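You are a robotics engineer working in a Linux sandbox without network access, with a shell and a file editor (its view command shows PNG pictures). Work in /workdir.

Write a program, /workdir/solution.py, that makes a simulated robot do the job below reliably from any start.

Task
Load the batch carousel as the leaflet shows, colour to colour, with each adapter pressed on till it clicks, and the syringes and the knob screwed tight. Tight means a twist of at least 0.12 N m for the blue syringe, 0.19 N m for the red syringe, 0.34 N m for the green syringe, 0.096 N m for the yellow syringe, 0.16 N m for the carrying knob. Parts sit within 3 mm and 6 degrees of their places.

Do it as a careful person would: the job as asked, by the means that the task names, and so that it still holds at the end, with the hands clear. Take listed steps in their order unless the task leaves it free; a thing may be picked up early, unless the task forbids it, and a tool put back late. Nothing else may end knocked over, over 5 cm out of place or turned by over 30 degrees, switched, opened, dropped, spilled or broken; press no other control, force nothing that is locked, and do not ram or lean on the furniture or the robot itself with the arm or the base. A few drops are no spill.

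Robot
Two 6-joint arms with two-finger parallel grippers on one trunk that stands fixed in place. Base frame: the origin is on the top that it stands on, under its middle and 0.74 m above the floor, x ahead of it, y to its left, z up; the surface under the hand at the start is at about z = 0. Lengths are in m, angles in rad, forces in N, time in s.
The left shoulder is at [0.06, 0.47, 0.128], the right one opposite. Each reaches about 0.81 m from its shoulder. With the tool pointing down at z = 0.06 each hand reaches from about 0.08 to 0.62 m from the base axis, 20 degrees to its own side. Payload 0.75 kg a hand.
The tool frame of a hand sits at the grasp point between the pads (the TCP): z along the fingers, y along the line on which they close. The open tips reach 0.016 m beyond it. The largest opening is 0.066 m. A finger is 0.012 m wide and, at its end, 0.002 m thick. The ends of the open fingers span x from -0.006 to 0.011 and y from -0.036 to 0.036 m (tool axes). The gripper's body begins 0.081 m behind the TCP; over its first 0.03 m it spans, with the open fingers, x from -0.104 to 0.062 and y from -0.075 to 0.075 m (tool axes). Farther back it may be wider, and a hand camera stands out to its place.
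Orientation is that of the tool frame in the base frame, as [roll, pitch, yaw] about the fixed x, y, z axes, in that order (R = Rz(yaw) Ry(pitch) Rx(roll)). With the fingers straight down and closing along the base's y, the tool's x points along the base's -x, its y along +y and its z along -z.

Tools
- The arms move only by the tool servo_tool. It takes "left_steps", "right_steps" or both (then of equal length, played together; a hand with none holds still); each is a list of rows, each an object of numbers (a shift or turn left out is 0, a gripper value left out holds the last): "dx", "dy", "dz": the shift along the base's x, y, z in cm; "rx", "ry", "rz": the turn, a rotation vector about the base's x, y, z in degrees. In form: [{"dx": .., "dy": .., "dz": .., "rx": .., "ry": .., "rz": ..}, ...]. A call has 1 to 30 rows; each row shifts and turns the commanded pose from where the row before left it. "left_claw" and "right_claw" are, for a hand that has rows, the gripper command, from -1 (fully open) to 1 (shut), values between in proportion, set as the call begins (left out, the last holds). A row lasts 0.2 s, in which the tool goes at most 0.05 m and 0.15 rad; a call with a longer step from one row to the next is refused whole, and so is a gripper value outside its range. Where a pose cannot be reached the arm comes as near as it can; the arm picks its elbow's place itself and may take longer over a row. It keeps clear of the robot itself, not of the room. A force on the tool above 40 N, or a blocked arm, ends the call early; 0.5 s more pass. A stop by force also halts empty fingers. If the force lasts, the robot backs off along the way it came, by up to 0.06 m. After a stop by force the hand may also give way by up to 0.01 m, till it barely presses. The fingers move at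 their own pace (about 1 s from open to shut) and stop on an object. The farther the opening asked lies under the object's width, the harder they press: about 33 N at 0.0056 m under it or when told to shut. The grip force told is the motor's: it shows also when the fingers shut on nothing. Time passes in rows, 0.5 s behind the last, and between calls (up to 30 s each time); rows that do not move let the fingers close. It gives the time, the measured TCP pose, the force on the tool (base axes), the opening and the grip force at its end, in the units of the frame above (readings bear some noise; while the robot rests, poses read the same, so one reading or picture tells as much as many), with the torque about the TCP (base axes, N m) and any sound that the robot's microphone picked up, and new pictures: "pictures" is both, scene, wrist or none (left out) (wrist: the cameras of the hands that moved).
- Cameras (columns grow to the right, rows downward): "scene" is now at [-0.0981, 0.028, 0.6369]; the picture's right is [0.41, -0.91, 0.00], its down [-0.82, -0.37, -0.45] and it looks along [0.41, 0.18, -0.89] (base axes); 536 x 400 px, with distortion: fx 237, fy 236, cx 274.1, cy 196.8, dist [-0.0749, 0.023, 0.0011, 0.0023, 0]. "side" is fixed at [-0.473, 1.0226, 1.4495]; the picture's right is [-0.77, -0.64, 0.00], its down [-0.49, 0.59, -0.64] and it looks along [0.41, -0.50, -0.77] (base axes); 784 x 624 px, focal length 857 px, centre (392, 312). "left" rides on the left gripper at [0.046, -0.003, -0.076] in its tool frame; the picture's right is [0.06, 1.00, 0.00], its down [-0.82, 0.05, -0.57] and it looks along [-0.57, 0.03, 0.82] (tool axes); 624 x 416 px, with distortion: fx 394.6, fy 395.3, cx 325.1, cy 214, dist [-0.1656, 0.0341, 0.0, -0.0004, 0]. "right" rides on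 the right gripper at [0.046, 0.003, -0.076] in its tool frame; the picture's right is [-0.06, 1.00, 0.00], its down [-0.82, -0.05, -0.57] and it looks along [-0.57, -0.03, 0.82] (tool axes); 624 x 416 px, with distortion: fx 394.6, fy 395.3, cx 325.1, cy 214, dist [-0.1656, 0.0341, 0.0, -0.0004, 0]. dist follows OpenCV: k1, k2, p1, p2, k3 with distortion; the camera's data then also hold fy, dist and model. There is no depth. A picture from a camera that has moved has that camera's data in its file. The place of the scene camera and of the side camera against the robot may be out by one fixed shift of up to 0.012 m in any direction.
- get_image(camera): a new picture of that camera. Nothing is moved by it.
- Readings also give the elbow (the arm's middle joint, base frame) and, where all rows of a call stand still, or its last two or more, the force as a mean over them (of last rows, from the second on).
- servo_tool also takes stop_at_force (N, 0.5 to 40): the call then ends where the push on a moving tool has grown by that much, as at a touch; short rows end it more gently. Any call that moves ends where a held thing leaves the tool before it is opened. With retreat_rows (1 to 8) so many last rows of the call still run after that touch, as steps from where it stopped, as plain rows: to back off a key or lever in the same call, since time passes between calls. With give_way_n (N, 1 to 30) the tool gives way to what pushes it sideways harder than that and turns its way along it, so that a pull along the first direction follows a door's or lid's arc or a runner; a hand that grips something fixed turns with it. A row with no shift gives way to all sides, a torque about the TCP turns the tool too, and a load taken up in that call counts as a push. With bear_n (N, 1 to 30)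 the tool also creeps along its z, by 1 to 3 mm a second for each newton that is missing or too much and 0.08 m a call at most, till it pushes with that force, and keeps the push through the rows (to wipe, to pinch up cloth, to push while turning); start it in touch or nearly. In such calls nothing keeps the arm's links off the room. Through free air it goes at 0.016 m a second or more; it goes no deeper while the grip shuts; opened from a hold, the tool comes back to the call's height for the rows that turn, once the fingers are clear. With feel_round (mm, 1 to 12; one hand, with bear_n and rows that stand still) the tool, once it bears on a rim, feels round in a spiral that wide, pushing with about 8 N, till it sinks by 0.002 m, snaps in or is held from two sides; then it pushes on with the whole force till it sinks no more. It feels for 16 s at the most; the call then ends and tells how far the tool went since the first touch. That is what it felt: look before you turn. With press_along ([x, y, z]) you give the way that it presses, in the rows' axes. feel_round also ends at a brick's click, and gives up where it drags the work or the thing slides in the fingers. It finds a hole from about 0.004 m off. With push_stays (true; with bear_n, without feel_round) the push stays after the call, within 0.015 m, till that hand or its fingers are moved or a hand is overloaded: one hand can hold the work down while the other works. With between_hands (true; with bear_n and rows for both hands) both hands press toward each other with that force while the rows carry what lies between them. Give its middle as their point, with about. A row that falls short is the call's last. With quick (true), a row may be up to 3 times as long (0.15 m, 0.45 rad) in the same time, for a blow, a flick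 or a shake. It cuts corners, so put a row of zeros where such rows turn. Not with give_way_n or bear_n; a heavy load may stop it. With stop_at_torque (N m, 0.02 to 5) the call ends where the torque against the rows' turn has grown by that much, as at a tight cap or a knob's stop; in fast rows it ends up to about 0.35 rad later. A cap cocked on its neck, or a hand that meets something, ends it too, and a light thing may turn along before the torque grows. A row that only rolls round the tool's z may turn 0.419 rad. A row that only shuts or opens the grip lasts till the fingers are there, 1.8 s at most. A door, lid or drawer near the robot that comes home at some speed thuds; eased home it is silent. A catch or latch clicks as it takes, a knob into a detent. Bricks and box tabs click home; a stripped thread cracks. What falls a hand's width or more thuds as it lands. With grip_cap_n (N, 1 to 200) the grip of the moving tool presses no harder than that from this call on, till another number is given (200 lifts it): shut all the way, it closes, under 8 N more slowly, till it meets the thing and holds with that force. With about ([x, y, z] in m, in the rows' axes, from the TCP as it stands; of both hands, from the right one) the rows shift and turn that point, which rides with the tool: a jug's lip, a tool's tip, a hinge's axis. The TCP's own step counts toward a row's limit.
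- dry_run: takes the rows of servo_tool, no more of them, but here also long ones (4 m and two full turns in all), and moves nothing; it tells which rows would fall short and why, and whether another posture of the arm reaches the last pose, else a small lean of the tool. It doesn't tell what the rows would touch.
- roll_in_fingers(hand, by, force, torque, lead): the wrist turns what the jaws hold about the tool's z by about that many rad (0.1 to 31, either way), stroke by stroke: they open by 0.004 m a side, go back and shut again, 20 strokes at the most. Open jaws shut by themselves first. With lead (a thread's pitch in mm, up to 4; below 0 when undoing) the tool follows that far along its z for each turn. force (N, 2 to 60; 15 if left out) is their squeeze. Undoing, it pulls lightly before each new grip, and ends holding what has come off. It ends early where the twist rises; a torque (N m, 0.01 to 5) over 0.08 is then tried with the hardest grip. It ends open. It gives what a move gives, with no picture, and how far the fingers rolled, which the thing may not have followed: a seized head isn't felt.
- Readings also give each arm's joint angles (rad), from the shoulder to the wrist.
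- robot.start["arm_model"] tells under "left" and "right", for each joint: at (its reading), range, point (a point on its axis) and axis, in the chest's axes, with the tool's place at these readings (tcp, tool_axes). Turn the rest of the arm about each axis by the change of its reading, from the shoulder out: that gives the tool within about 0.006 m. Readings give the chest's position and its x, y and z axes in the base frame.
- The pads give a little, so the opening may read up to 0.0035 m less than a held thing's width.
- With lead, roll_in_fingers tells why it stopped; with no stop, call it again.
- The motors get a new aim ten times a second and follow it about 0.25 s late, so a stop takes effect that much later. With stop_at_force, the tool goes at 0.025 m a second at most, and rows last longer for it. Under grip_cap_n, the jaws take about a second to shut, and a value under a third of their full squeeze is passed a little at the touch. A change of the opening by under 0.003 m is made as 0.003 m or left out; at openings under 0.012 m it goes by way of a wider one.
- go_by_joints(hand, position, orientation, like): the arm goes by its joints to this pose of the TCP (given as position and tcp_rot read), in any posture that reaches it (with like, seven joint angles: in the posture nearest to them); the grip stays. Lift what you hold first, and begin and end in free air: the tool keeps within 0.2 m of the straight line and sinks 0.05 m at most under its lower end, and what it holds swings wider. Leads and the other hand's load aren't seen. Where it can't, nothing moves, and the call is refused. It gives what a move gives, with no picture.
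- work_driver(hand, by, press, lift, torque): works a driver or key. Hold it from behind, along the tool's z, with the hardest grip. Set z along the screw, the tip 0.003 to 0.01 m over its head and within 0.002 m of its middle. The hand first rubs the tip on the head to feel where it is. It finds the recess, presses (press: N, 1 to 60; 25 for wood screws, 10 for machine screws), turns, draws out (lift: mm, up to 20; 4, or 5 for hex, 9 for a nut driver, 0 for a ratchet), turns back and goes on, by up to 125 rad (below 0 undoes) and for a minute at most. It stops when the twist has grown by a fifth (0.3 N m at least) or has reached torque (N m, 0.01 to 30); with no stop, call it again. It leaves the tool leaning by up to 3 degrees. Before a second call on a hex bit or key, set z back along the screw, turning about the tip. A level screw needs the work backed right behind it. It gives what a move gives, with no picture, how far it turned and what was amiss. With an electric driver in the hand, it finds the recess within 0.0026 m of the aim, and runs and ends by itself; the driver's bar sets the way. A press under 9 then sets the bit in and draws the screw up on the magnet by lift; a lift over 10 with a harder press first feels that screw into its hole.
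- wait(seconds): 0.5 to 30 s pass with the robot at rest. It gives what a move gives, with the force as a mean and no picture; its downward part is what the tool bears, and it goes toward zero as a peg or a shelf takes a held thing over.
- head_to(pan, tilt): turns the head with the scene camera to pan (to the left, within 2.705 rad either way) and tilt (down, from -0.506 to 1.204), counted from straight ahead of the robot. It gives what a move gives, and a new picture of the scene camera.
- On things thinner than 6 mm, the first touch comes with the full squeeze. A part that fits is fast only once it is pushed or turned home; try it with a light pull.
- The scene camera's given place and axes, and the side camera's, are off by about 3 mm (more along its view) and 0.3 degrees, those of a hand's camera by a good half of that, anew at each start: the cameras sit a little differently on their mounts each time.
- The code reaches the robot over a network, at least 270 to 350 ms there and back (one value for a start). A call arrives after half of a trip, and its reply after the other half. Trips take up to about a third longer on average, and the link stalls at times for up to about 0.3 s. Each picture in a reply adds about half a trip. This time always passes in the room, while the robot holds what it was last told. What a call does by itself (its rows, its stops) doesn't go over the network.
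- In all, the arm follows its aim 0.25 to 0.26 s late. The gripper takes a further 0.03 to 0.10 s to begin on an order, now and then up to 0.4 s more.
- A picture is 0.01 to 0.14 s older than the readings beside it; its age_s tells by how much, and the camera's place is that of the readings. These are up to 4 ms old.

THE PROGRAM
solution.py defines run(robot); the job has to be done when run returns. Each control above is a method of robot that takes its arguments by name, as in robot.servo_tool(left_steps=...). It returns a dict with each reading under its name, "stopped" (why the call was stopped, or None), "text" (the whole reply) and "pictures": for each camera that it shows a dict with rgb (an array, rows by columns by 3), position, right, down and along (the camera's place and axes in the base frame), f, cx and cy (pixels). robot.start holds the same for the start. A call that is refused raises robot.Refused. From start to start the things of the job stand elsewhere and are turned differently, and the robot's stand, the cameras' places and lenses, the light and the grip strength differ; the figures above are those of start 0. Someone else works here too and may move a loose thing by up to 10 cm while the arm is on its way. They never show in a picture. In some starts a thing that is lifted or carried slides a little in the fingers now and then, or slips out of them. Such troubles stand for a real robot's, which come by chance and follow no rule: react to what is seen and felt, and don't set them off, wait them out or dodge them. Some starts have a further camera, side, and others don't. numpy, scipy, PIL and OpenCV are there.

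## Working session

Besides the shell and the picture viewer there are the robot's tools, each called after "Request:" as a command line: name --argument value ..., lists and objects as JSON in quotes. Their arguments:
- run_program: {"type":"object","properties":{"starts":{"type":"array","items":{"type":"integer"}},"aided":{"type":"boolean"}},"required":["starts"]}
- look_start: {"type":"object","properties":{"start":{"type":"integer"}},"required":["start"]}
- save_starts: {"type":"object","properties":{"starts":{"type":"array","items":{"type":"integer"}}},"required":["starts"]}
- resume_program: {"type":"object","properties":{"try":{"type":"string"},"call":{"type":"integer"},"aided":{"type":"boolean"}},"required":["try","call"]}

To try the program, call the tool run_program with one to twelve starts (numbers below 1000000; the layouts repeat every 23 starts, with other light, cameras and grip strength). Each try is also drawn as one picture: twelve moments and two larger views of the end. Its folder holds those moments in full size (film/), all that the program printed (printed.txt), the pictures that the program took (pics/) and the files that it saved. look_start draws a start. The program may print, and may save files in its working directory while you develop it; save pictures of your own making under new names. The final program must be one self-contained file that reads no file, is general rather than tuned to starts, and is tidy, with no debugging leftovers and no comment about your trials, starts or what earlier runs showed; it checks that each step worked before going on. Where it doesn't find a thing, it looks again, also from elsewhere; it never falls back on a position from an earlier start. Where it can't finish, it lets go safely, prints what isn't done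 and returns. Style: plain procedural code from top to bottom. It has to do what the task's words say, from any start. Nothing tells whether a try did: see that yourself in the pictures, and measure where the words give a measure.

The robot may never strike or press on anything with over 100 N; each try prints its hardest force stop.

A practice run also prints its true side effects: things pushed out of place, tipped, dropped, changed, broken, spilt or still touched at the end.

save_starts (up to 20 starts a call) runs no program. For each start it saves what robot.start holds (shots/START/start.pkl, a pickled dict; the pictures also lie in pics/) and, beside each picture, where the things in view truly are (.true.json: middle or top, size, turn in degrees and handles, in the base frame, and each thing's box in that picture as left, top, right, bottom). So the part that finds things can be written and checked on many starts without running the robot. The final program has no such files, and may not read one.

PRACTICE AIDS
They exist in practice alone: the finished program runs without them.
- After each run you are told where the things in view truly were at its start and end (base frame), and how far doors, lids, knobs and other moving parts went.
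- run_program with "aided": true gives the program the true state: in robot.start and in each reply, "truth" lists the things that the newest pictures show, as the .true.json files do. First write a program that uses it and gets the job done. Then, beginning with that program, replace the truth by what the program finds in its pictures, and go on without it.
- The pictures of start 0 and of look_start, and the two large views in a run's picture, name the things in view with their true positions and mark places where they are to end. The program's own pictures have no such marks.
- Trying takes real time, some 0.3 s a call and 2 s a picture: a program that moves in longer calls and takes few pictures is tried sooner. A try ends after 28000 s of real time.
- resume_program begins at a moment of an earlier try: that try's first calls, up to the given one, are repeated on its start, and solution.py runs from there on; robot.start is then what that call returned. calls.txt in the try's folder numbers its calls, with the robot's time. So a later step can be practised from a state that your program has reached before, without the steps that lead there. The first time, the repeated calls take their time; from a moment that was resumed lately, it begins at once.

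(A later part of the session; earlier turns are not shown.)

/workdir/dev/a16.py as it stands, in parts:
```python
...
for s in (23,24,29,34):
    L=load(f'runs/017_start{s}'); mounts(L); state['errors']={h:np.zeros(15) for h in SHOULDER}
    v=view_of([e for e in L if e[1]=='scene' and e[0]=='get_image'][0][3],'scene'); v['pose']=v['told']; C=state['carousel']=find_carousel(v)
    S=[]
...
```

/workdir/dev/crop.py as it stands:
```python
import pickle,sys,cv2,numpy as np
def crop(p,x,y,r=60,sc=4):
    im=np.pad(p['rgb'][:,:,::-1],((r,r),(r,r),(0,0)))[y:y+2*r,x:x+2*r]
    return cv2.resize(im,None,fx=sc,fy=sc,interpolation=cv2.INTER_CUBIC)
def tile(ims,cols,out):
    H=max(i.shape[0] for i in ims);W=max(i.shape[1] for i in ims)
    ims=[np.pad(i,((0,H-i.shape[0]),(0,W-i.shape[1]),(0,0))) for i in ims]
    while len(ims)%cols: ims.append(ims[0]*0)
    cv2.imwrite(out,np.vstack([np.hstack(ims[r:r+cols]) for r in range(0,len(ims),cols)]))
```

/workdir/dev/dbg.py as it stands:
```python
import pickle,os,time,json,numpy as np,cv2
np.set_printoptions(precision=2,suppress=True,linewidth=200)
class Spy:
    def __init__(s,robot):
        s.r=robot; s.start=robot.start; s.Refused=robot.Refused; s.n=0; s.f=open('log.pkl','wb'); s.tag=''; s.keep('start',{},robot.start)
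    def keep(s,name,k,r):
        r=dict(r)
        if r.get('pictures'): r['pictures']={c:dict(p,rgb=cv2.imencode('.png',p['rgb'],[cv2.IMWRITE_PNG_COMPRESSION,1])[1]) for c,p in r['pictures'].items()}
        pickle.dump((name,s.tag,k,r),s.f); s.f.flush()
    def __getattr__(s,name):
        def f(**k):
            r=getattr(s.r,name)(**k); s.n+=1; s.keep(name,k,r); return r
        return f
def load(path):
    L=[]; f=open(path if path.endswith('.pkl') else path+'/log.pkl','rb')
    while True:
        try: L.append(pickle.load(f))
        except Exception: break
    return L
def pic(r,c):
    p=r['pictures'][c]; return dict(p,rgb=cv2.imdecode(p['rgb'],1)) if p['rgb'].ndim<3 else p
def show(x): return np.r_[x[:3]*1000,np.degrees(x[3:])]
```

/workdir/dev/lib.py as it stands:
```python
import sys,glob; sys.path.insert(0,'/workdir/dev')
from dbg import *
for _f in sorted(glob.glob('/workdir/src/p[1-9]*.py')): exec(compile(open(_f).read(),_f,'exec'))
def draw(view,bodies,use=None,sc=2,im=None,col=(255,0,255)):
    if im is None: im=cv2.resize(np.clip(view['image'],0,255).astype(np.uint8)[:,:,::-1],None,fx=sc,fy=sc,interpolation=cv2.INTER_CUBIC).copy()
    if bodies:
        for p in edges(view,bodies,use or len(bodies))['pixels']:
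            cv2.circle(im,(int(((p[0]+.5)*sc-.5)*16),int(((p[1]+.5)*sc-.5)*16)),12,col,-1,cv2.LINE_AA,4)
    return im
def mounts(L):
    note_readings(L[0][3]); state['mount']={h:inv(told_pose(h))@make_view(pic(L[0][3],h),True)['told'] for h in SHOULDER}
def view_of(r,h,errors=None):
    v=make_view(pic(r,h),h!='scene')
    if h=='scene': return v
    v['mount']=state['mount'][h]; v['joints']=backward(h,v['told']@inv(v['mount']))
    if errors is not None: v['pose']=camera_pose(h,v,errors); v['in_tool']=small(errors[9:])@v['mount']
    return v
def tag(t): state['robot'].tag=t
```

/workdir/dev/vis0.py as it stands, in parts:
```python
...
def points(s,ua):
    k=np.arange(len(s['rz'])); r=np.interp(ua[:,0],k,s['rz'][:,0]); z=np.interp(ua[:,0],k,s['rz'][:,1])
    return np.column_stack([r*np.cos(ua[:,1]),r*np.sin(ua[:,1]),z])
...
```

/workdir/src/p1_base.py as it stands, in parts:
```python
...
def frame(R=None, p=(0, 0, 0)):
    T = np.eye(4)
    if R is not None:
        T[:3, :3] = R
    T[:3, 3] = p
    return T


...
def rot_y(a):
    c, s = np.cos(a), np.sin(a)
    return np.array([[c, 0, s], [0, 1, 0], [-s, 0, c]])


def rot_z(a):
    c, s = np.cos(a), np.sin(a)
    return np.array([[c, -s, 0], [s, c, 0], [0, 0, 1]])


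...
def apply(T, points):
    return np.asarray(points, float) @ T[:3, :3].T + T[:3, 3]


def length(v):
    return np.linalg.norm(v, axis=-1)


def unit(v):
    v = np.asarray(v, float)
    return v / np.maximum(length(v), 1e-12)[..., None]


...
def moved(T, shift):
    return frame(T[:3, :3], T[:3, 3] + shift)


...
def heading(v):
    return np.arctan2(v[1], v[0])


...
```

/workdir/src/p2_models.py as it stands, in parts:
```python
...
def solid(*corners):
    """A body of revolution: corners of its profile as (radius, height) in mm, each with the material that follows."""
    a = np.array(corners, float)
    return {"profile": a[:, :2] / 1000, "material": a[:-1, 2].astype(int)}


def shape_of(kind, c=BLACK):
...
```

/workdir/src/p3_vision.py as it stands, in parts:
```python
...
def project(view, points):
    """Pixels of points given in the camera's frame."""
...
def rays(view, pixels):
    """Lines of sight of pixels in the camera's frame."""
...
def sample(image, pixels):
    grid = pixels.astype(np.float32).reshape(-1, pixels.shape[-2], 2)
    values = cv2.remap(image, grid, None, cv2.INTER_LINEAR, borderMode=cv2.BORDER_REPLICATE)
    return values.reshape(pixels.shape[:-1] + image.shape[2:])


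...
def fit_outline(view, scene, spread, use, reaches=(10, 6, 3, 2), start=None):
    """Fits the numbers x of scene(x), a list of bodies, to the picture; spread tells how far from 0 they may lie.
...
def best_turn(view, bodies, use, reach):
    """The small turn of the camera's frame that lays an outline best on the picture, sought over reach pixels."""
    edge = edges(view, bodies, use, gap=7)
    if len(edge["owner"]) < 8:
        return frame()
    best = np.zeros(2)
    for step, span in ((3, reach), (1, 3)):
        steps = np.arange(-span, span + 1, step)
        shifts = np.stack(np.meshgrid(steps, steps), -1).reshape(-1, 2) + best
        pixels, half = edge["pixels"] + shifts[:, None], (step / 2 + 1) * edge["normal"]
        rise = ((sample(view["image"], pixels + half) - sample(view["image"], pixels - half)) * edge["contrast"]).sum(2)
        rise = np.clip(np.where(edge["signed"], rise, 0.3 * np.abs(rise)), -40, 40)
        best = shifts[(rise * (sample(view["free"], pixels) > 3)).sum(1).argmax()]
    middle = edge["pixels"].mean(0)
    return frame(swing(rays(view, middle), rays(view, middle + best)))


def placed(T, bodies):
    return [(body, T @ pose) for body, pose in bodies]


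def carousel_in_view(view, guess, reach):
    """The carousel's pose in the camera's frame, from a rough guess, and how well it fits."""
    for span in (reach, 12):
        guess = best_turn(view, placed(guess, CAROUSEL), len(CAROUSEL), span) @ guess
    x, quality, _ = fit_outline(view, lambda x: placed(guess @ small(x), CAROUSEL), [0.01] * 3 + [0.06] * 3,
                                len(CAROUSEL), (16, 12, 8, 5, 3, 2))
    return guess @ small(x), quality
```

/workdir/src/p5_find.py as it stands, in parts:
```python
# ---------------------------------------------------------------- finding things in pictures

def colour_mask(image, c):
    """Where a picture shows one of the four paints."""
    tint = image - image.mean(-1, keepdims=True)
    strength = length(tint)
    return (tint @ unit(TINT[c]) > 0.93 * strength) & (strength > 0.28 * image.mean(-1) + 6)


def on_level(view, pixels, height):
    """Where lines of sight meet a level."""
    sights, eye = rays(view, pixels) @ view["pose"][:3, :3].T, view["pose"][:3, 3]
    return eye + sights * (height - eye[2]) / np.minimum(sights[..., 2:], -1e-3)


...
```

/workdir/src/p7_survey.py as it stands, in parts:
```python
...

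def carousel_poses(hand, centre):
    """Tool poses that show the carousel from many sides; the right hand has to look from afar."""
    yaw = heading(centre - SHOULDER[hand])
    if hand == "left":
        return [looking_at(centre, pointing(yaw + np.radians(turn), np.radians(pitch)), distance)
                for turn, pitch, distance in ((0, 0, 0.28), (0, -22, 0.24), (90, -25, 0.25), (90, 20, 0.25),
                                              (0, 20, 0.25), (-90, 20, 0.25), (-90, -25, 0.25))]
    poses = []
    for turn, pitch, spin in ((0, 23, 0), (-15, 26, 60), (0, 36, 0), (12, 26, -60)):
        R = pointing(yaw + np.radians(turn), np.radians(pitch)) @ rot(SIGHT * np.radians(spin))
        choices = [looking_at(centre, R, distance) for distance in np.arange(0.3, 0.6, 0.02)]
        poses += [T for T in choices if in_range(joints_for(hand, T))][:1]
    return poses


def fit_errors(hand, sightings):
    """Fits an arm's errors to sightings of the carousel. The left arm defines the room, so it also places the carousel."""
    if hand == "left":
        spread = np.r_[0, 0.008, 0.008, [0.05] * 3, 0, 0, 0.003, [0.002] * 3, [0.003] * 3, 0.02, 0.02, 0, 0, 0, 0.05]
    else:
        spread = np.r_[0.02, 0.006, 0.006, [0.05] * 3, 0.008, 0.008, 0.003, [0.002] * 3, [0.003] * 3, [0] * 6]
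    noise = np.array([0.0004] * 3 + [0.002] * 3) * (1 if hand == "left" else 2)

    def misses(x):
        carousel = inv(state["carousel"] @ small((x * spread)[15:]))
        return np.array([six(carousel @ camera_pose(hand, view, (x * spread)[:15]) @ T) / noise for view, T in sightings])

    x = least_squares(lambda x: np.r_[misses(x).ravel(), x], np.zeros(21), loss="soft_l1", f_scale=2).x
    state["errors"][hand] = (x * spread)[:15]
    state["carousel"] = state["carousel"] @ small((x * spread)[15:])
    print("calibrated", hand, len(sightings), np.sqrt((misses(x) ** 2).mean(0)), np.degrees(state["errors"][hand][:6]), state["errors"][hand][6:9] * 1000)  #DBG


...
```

View /workdir/v/m.png

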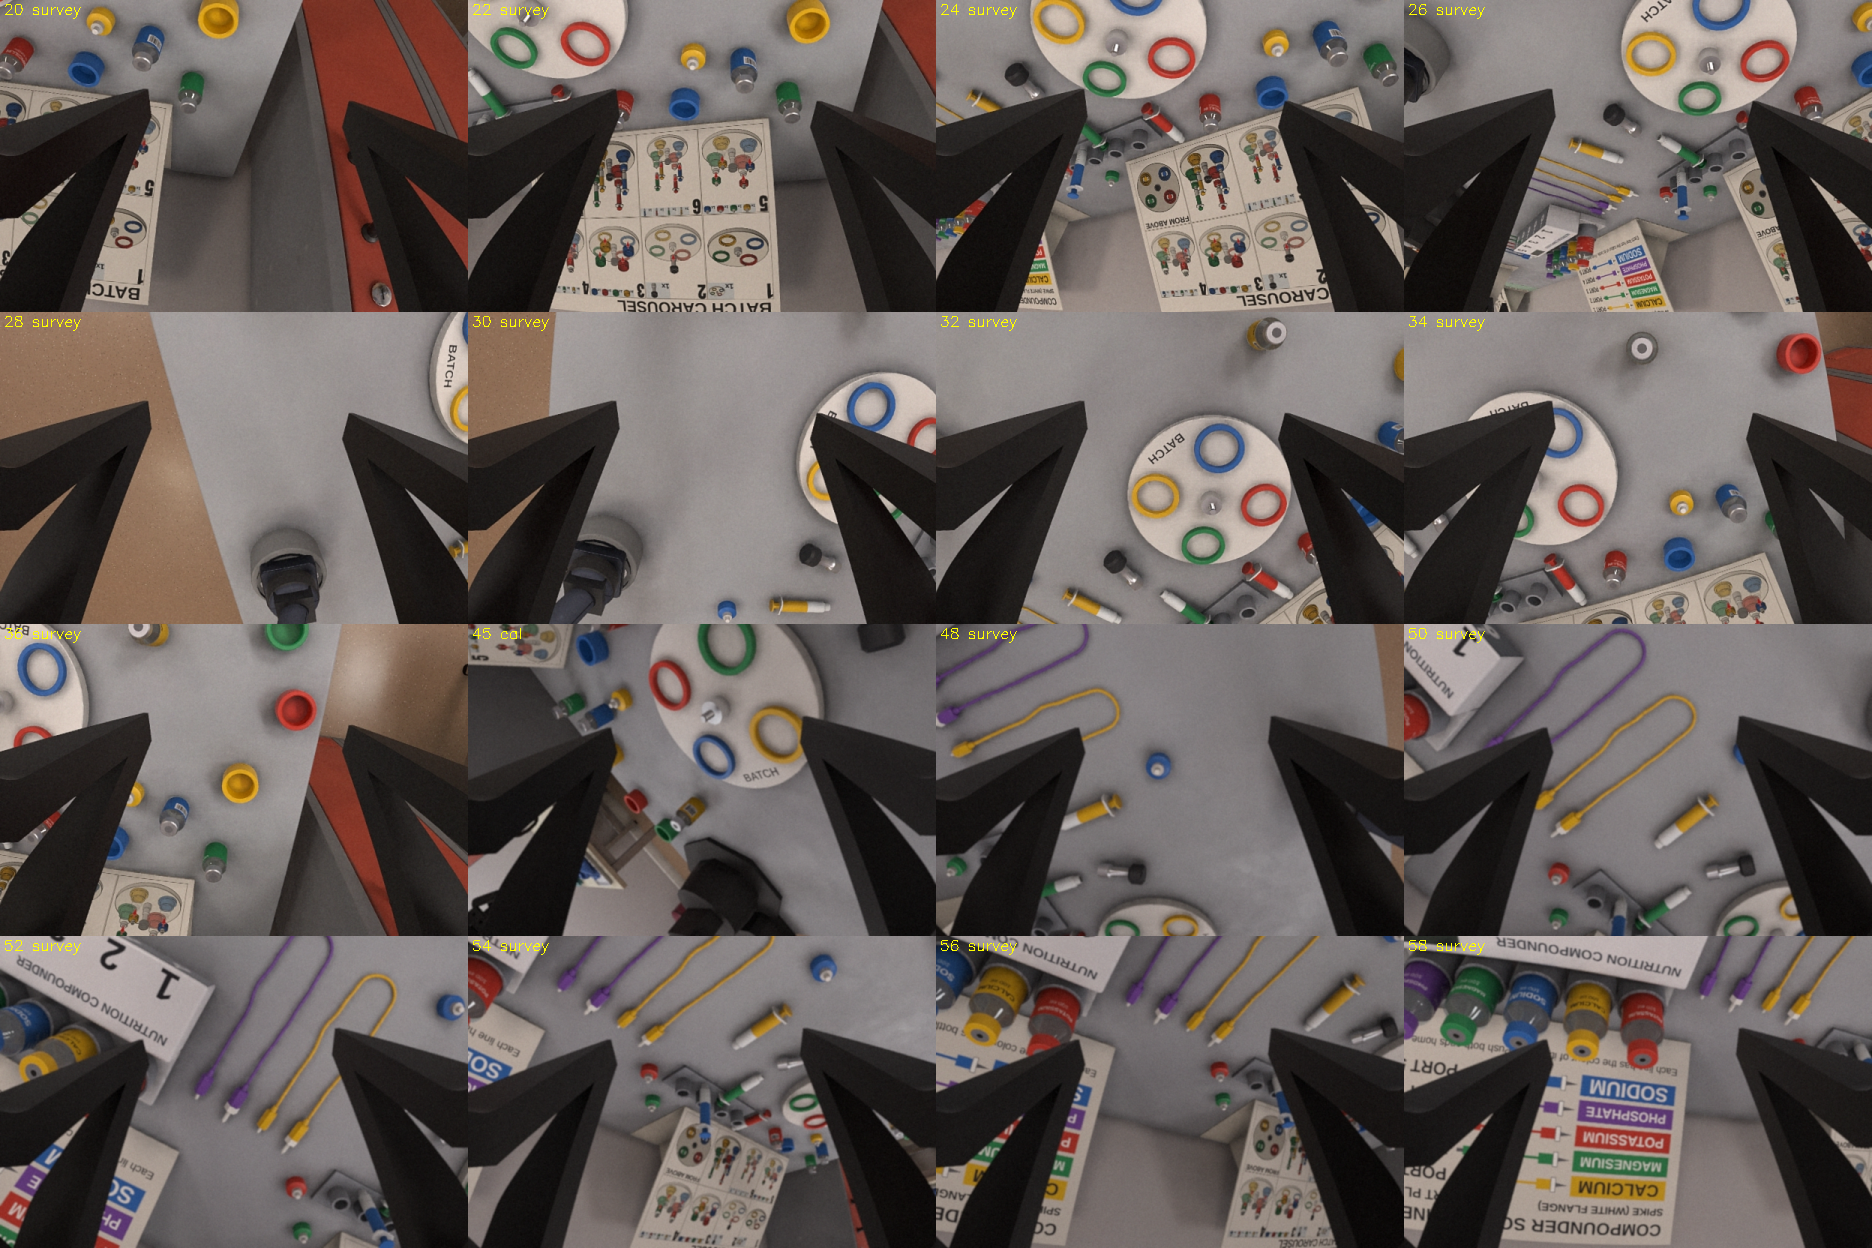

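```bash
cd /workdir; python3 - <<'E'
p='/workdir/src/p7_survey.py'; s=open(p).read()
a=s.index('    print("calibrated"'); b=s.index('\n',a)+1
line=s[a:b]; s=s[:a]+s[b:]
line='    print("calibrated", hand, len(sightings), np.sqrt((misses(x) ** 2).mean()).round(2))  #DBG\n'
s=s.replace('    state["errors"][hand] = (x * spread)[:15]\n',line+'    state["errors"][hand] = (x * spread)[:15]\n')
open(p,'w').write(s)
p='/workdir/src/p3_vision.py'; s=open(p).read()
s=s.replace('''"""The small turn of the camera's frame that lays an outline best on the picture, sought over reach pixels."""''','''"""The small turn of the camera's frame that lays an outline best on the picture, and the contrast along it."""''')
s=s.replace('''        return frame()
    best = np.zeros(2)''','''        return frame(), 0.0
    best = np.zeros(2)''')
s=s.replace('''        best = shifts[(rise * (sample(view["free"], pixels) > 3)).sum(1).argmax()]''','''        contrast = (rise * (sample(view["free"], pixels) > 3)).mean(1)
        best = shifts[contrast.argmax()]''')
s=s.replace('''rays(view, middle + best)))''','''rays(view, middle + best))), contrast.max()''')
s=s.replace('len(CAROUSEL), span) @ guess','len(CAROUSEL), span)[0] @ guess')
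open(p,'w').write(s)
E
cat >> src/p5_find.py <<'E'


def resting_pose(middle, along, yaw, lean):
    """The pose of a part that leans toward a heading and has the point `along` its axis at `middle`."""
    R = rot_z(yaw) @ rot_y(lean)
    return frame(R, middle - along * R[:, 2])


def lean_of(pose):
    return np.arccos(np.clip(pose[2, 2], -1, 1))


def shifted_onto(view, body, pose, along, reach):
    """A pose shifted on its level so that the outline lies best on the picture, and the contrast along it."""
    seen = inv(view["pose"]) @ pose
    turn, contrast = best_turn(view, [(body, seen)], 1, reach)
    middle = apply(pose, UP * along)
    return moved(pose, on_level(view, project(view, apply(turn @ seen, UP * along)), middle[2]) - middle), contrast


def fit_resting(view, body, pose, along, others=(), reaches=(8, 4, 2)):
    """Fits a resting part to the picture; gives its pose, the share of the outline that matches and its points."""
    middle, yaw, lean, camera = apply(pose, UP * along), heading(pose[:3, 2]), lean_of(pose), inv(view["pose"])
    lying = 0.3 < lean < 2.8
    spread = [0.005, 0.005, 0.001, 0.1, 0.02] if lying else [0.005, 0.005, 0.0002, 1e-6, 1e-6]
    others = placed(camera, others)

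    def pose_at(x):
        return resting_pose(middle + x[:3], along, yaw + x[3], lean + x[4])

    x, quality, count = fit_outline(view, lambda x: [(body, camera @ pose_at(x))] + others, spread, 1, reaches)
    return pose_at(x), quality, count


def blobs(view, c):
    """Middles of the patches of a paint, or of black."""
    if c == BLACK:
        mask = (view["image"].max(2) < 0.5 * np.median(view["image"][view["free"] > 0])) & (view["free"] > 3)
    else:
        mask = colour_mask(view["image"], c)
    mask = cv2.morphologyEx(mask.astype(np.uint8), cv2.MORPH_OPEN, np.ones((4, 4)))
    density = cv2.GaussianBlur(mask.astype(np.float32), (0, 0), 7)
    density += cv2.GaussianBlur(density, (0, 0), 10) / 10
    peaks = (density == cv2.dilate(density, np.ones((21, 21)))) & (density > 0.35)
    return np.argwhere(peaks)[:, ::-1].astype(float)


# How parts may rest: lean in degrees, and the middle of the paint along the axis and over the table.
USUAL_RESTS = {"cup": [(0, 0.013, 0.013)], "vial": [(0, 0.018, 0.018)], "adapter": [(0, 0.008, 0.008)],
               "syringe": [(90, 0.064, 0.010), (0, 0.064, 0.072)], "knob": [(85, 0.059, 0.0145)]}


def explain(view, pixel, c, kinds):
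    """The part that best explains a blob: quality, outline points, kind and pose."""
    guesses = []
    for kind in kinds:
        body = shape_of(kind, c)
        for lean, along, height in USUAL_RESTS[kind]:
            middle = on_level(view, pixel, height)
            yaws = np.radians(np.arange(0, 360, 20) if lean % 180 else [0])
            tries = [shifted_onto(view, body, resting_pose(middle, along, yaw, np.radians(lean)), along, 9) for yaw in yaws]
            pose, contrast = max(tries, key=lambda t: t[1])
            pose, quality, count = fit_resting(view, body, pose, along)
            guesses.append((quality, count, kind, pose, contrast))
    return sorted(guesses, key=lambda g: -g[0])
E
cat > dev/a17.py <<'E'
from lib import *
from crop import tile
def truth_of(L):
    T={}
    for e in L:
        for t in e[3].get('truth',[]) or []: T[t['name']]=t
    return T
s=int(sys.argv[1]); d=f'runs/017_start{s}'; L=load(d); state.update(pickle.load(open(d+'/state.pkl','rb'))); T=truth_of(L); print([n for n in T if not any(k in n for k in('vial','carousel'))])
ims=[]; t0=time.time(); NAME={v:k for k,v in COLOURS.items()}
for i,e in enumerate(L):
    if e[0]=='get_image' and e[1]=='survey':
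        h=list(e[3]['pictures'])[0]; v=view_of(e[3],h,state['errors'][h]); im=draw(v,None,sc=1.5)
        for c in (0,1,2,3,BLACK):
            for px in blobs(v,c):
                p=on_level(v,px,.01)
                if not(-.05<p[0]<.65 and -.28<p[1]<.62) or length(p-state['carousel'][:3,3])<.1 or length(p-v['pose'][:3,3])>.6: continue
                G=explain(v,px,c,['knob'] if c==BLACK else ['cup','vial','adapter','syringe']); g=G[0]
                if g[0]>.55: draw(v,[(shape_of(g[2],c),inv(v['pose'])@g[3])],sc=1.5,im=im)
                cv2.putText(im,f'{g[2][0]}{g[0]*100:.0f}'+(f' {G[1][2][0]}{G[1][0]*100:.0f}' if len(G)>1 else ''),(int(px[0]*1.5)+10,int(px[1]*1.5)-10),0,.5,(255,255,0),1,cv2.LINE_AA)
        ims.append(im)
print(time.time()-t0); tile([ims[int(k)] for k in sys.argv[2:]],2,'v/m.png')
E
python3 dev/a17.py 30 1 2 6 8 10 12
```

```text
['blue syringe', 'red syringe', 'green syringe']
14.865424633026123
```

View /workdir/v/m.png

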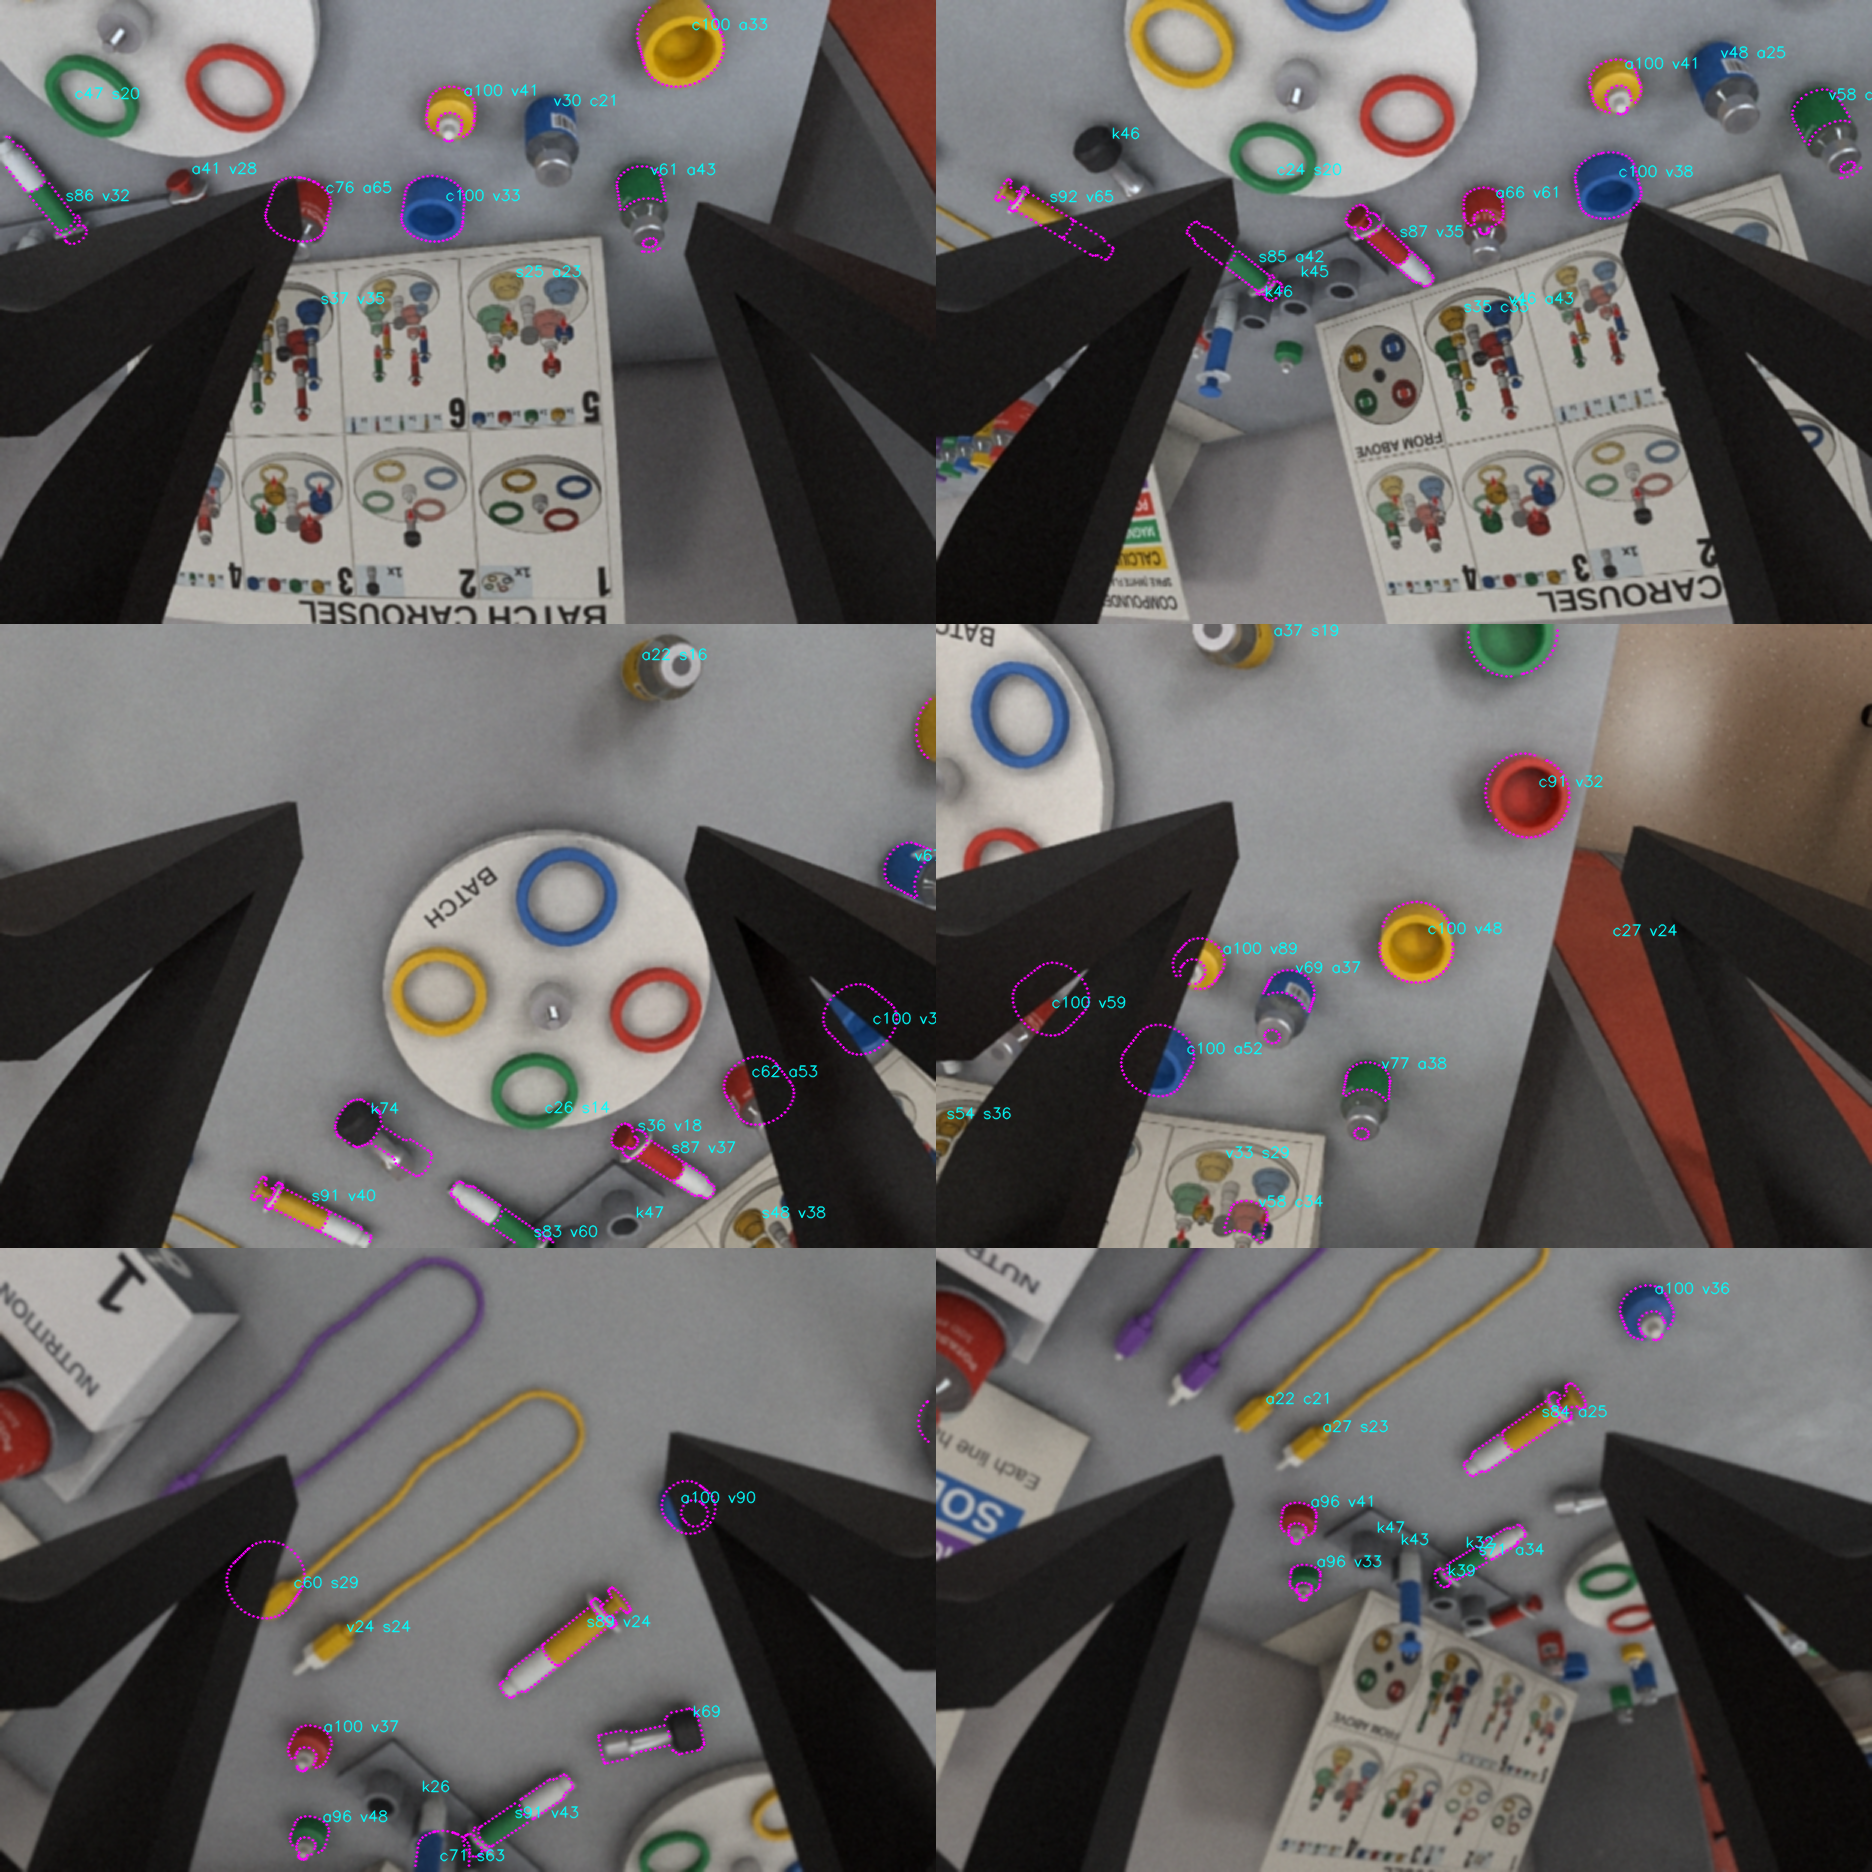

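```bash
cd /workdir; cat > dev/sv.py <<'E'
from lib import *
from crop import tile
NAME={v:k for k,v in COLOURS.items()}
def truth_of(L):
    T={}
    for e in L:
        for t in e[3].get('truth',[]) or []: T.setdefault(t['name'],t)
    return T
def tname(kind,c): return NAME[c]+{'cup':' vial cup','vial':' vial','adapter':' vial adapter','syringe':' syringe'}[kind]
def session(s,pre='017'):
    d=f'runs/{pre}_start{s}'; L=load(d); state.update(pickle.load(open(d+'/state.pkl','rb'))); T=truth_of(L)
    V=[]
    for e in L:
        if e[0]=='get_image' and e[1] in('survey','cal'):
            h=list(e[3]['pictures'])[0]; v=view_of(e[3],h,state['errors'][h]); v['tag']=e[1]; v['hand']=h; V.append(v)
    return T,V
def to_mine(T,V):
    off=state['carousel'][:2,3]-T['batch carousel']['centre'][:2]; A=[];B=[]
    for v in V:
        if v['hand']!='left': continue
        for c in range(4):
            for kind in('cup','adapter'):
                t=T.get(tname(kind,c))
                if not t: continue
                P=frame(None,[*(t['centre'][:2]+off),0])
                if length(P[:3,3]-v['pose'][:3,3])>.42: continue
                P,k=shifted_onto(v,shape_of(kind,c),P,.01,12)
                if k<15: continue
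                P,q,n=fit_resting(v,shape_of(kind,c),P,.01)
                if q>.9 and n>45: A.append(t['centre'][:2]); B.append(P[:2,3])
    A=np.array(A);B=np.array(B); f=lambda x:apply(frame(rot_z(x[2]),[x[0],x[1],0]),np.c_[A,A[:,0]*0])[:,:2]-B
    x=least_squares(lambda x:f(x).ravel(),[0,0,0],loss='soft_l1',f_scale=.001).x
    return frame(rot_z(x[2]),[x[0],x[1],0]),np.sqrt((f(x)**2).mean())
def zoom(v,bodies,p,r=45,sc=4):
    c=project(v,apply(inv(v['pose']),p)).astype(int); im=draw(v,bodies,sc=sc)
    return np.pad(im,((r*sc,r*sc),(r*sc,r*sc),(0,0)))[c[1]*sc:(c[1]+2*r)*sc,c[0]*sc:(c[0]+2*r)*sc]
E
cat > dev/a18.py <<'E'
from sv import *
ims=[]
for s in (23,30,33):
    T,V=session(s); M,r=to_mine(T,V); print(s,show(six(M)),r*1000); n=0
    for v in V[::-1]:
        for c in range(4):
            P=frame(None,apply(M,[*T[tname('vial',c)]['centre'][:2],0])); B=[(shape_of('vial',c),inv(v['pose'])@P)]
            px=project(v,apply(B[0][1],[[0,0,0],[0,0,.057]]))
            if length(B[0][1][:3,3])<.40 and (px>25).all() and (px<[600,390]).all() and sample(v['free'],px).min()>20 and n<10: ims.append(zoom(v,B,P[:3,3]+UP*.028,40,4)); n+=1
tile(ims,6,'v/m.png')
E
python3 dev/a18.py
```

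```text
23 [4.68 1.5  0.   0.   0.   1.02] 0.6364211496863523
30 [13.98  0.87  0.    0.    0.    0.77] 0.4087864625798364
33 [-9.92 -1.9   0.    0.    0.   -0.74] 0.66639898311576
```

View /workdir/v/m.png

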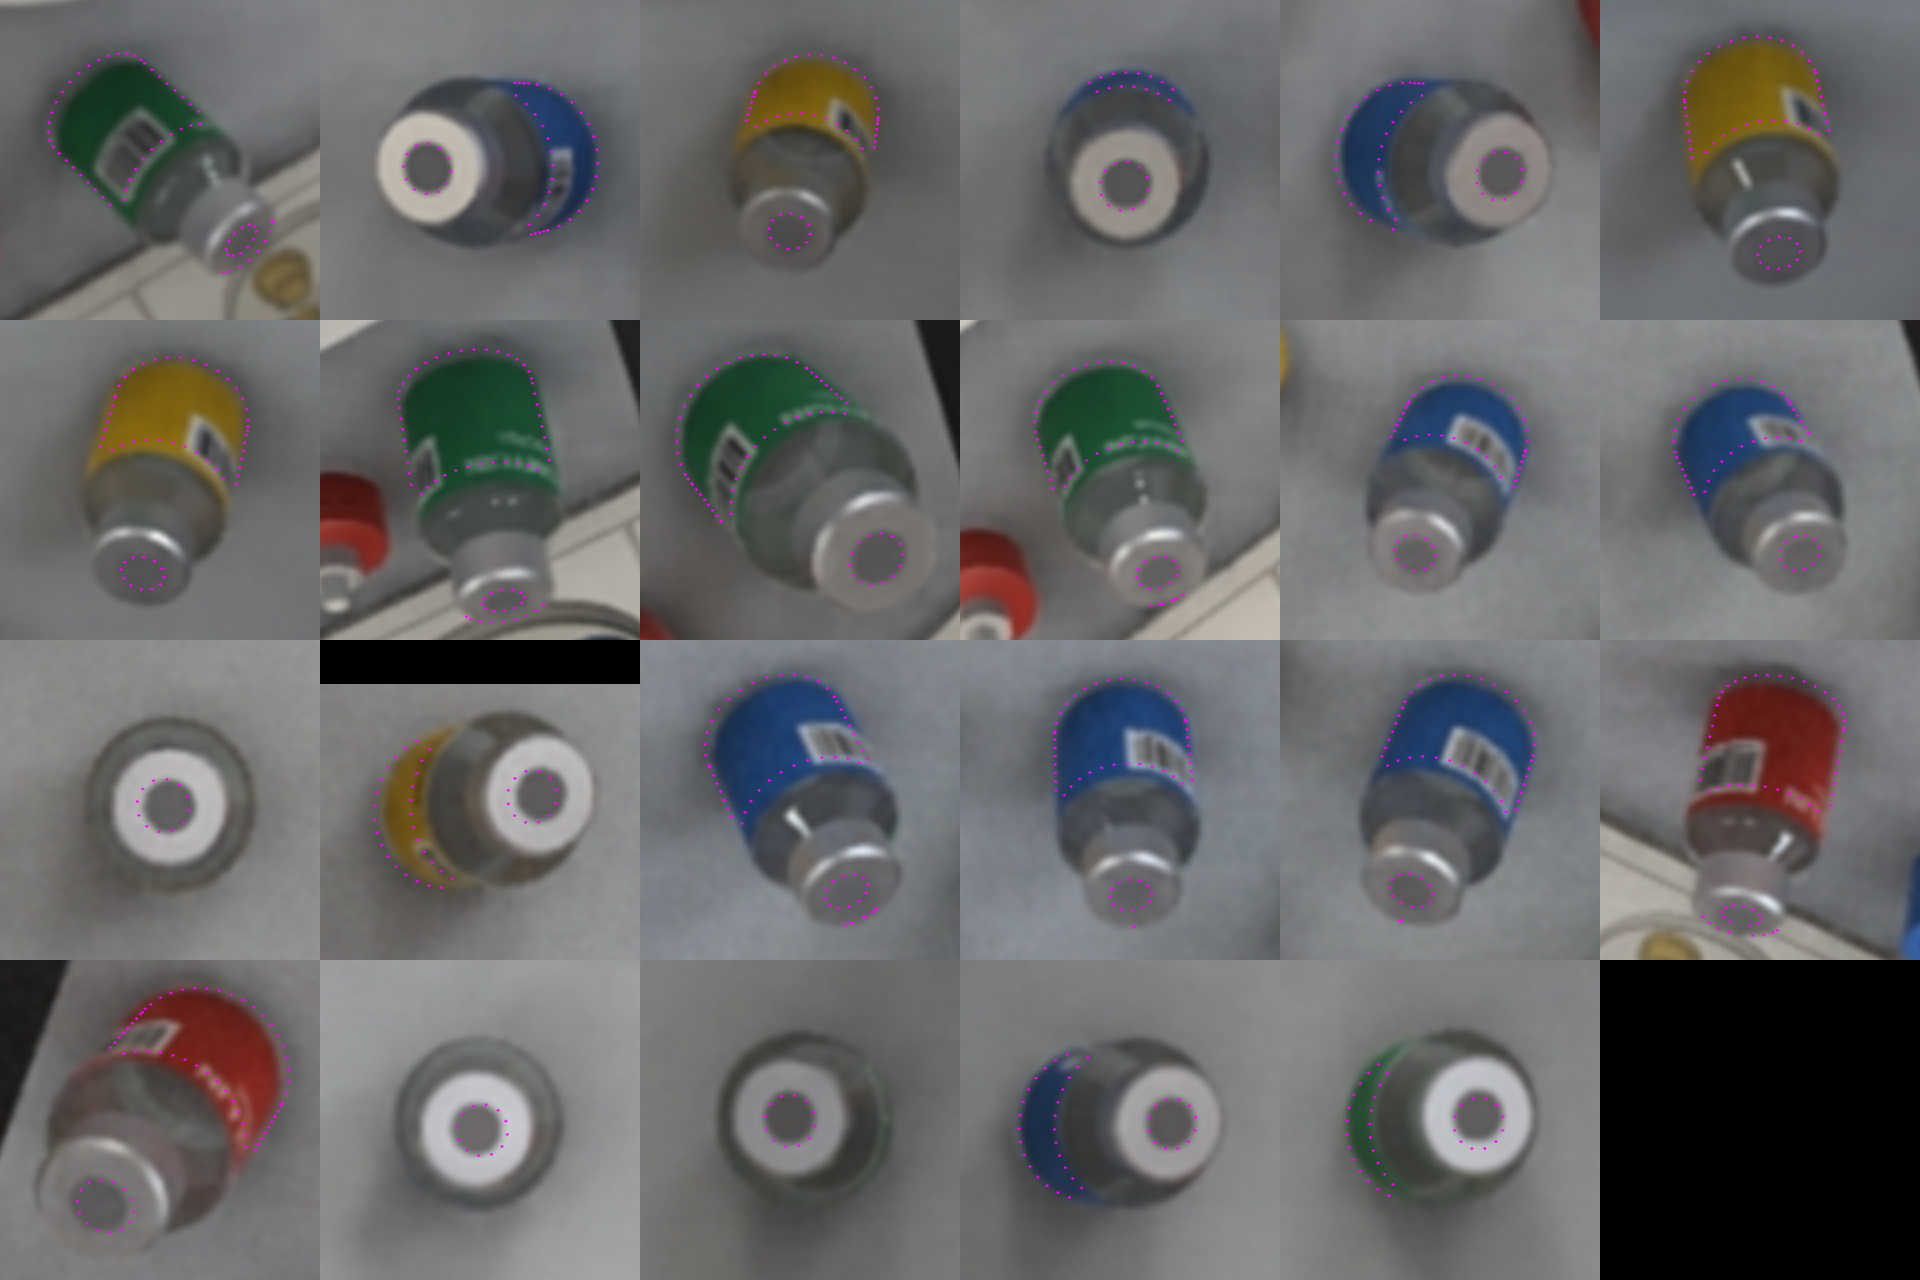

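```bash
cd /workdir; cat > dev/a19.py <<'E'
from sv import *
def vial(c,z0,z1,r): return solid((0,0,GLASS),(15,0,GLASS),(r,z0,c),(r,z1,GLASS),(15,40,GLASS),(8,46,GLASS),(8,49.5,GLASS),(10,49.5,GLASS),(10,56,GLASS),(9,57,METAL),(4.3,57,RUBBER),(0,57,RUBBER))
D=[]; ims=[]
for s in (23,30,33,27):
    T,V=session(s); M,r=to_mine(T,V)
    for v in V:
        for c in range(4):
            P=frame(None,apply(M,[*T[tname('vial',c)]['centre'][:2],0])); S=inv(v['pose'])@P; px=project(v,apply(S,[[0,0,0],[0,0,.057]]))
            if v['hand']=='left' and length(S[:3,3])<.45 and (px>25).all() and (px<[600,390]).all() and sample(v['free'],px).min()>20 and abs(unit(S[:3,3])@S[:3,2])<.88: D.append((dict(v),c,P))
print(len(D))
for z0,z1,r in ((3,33,15),(5,36,15),(5,37,15),(6,36,15),(6,37,15),(7,37,15),(6,38,15),(5,38,15),(4,37,15)):
    o=[fit_resting(v,vial(c,z0,z1,r),P,.02,reaches=(4,2)) for v,c,P in D]
    print(z0,z1,np.mean([x[1] for x in o]).round(3),np.mean([(x[0][:3,3]-d[2][:3,3])@unit((d[2][:3,3]-d[0]['pose'][:3,3])*[1,1,0]) for x,d in zip(o,D)]).round(5))
E
python3 dev/a19.py
cat > dev/a20.py <<'E'
from sv import *
ims=[]
for s in (23,24,25,26,27,28,29,31,32,33,34):
    T,V=session(s); best=[]
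    for v in V:
        for px in blobs(v,BLACK):
            p=on_level(v,px,.01); d=length(p-v['pose'][:3,3])
            if not(-.05<p[0]<.65 and -.28<p[1]<.62) or d>.5: continue
            g=explain(v,px,BLACK,['knob'])[0]; best.append((g[4],g,v))
    best.sort(key=lambda b:-b[0])
    for k,g,v in best[:2]:
        im=zoom(v,[(shape_of('knob'),inv(v['pose'])@g[3])],apply(g[3],UP*.035),52,3).copy(); cv2.putText(im,f'{s} q{g[0]:.2f} n{g[1]} c{k:.0f}',(3,16),0,.6,(0,255,255),1); ims.append(im)
tile(ims,6,'v/m.png')
E
python3 dev/a20.py
```

```text
35
3 33 0.565 0.00121
5 36 0.783 0.00089
5 37 0.852 0.00088
6 36 0.71 0.00024
6 37 0.834 0.00031
7 37 0.773 5e-05
6 38 0.855 0.00016
5 38 0.854 0.00058
4 37 0.842 0.00138Traceback (most recent call last):
  File "/workdir/dev/a20.py", line 12, in <module>
    im=zoom(v,[(shape_of('knob'),inv(v['pose'])@g[3])],apply(g[3],UP*.035),52,3).copy(); cv2.putText(im,f'{s} q{g[0]:.2f} n{g[1]} c{k:.0f}',(3,16),0,.6,(0,255,255),1); ims.append(im)
                                                                                         ~~~~~~~~~~~^^^^^^^^^^^^^^^^^^^^^^^^^^^^^^^^^^^^^^^^^^^^^^^^^^^^^^^^^^^^^^^^^^
cv2.error: OpenCV(4.12.0) :-1: error: (-5:Bad argument) in function 'putText'
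> Overload resolution failed:
>  - Layout of the output array img is incompatible with cv::Mat
>  - Expected Ptr<cv::UMat> for argument 'img'
```

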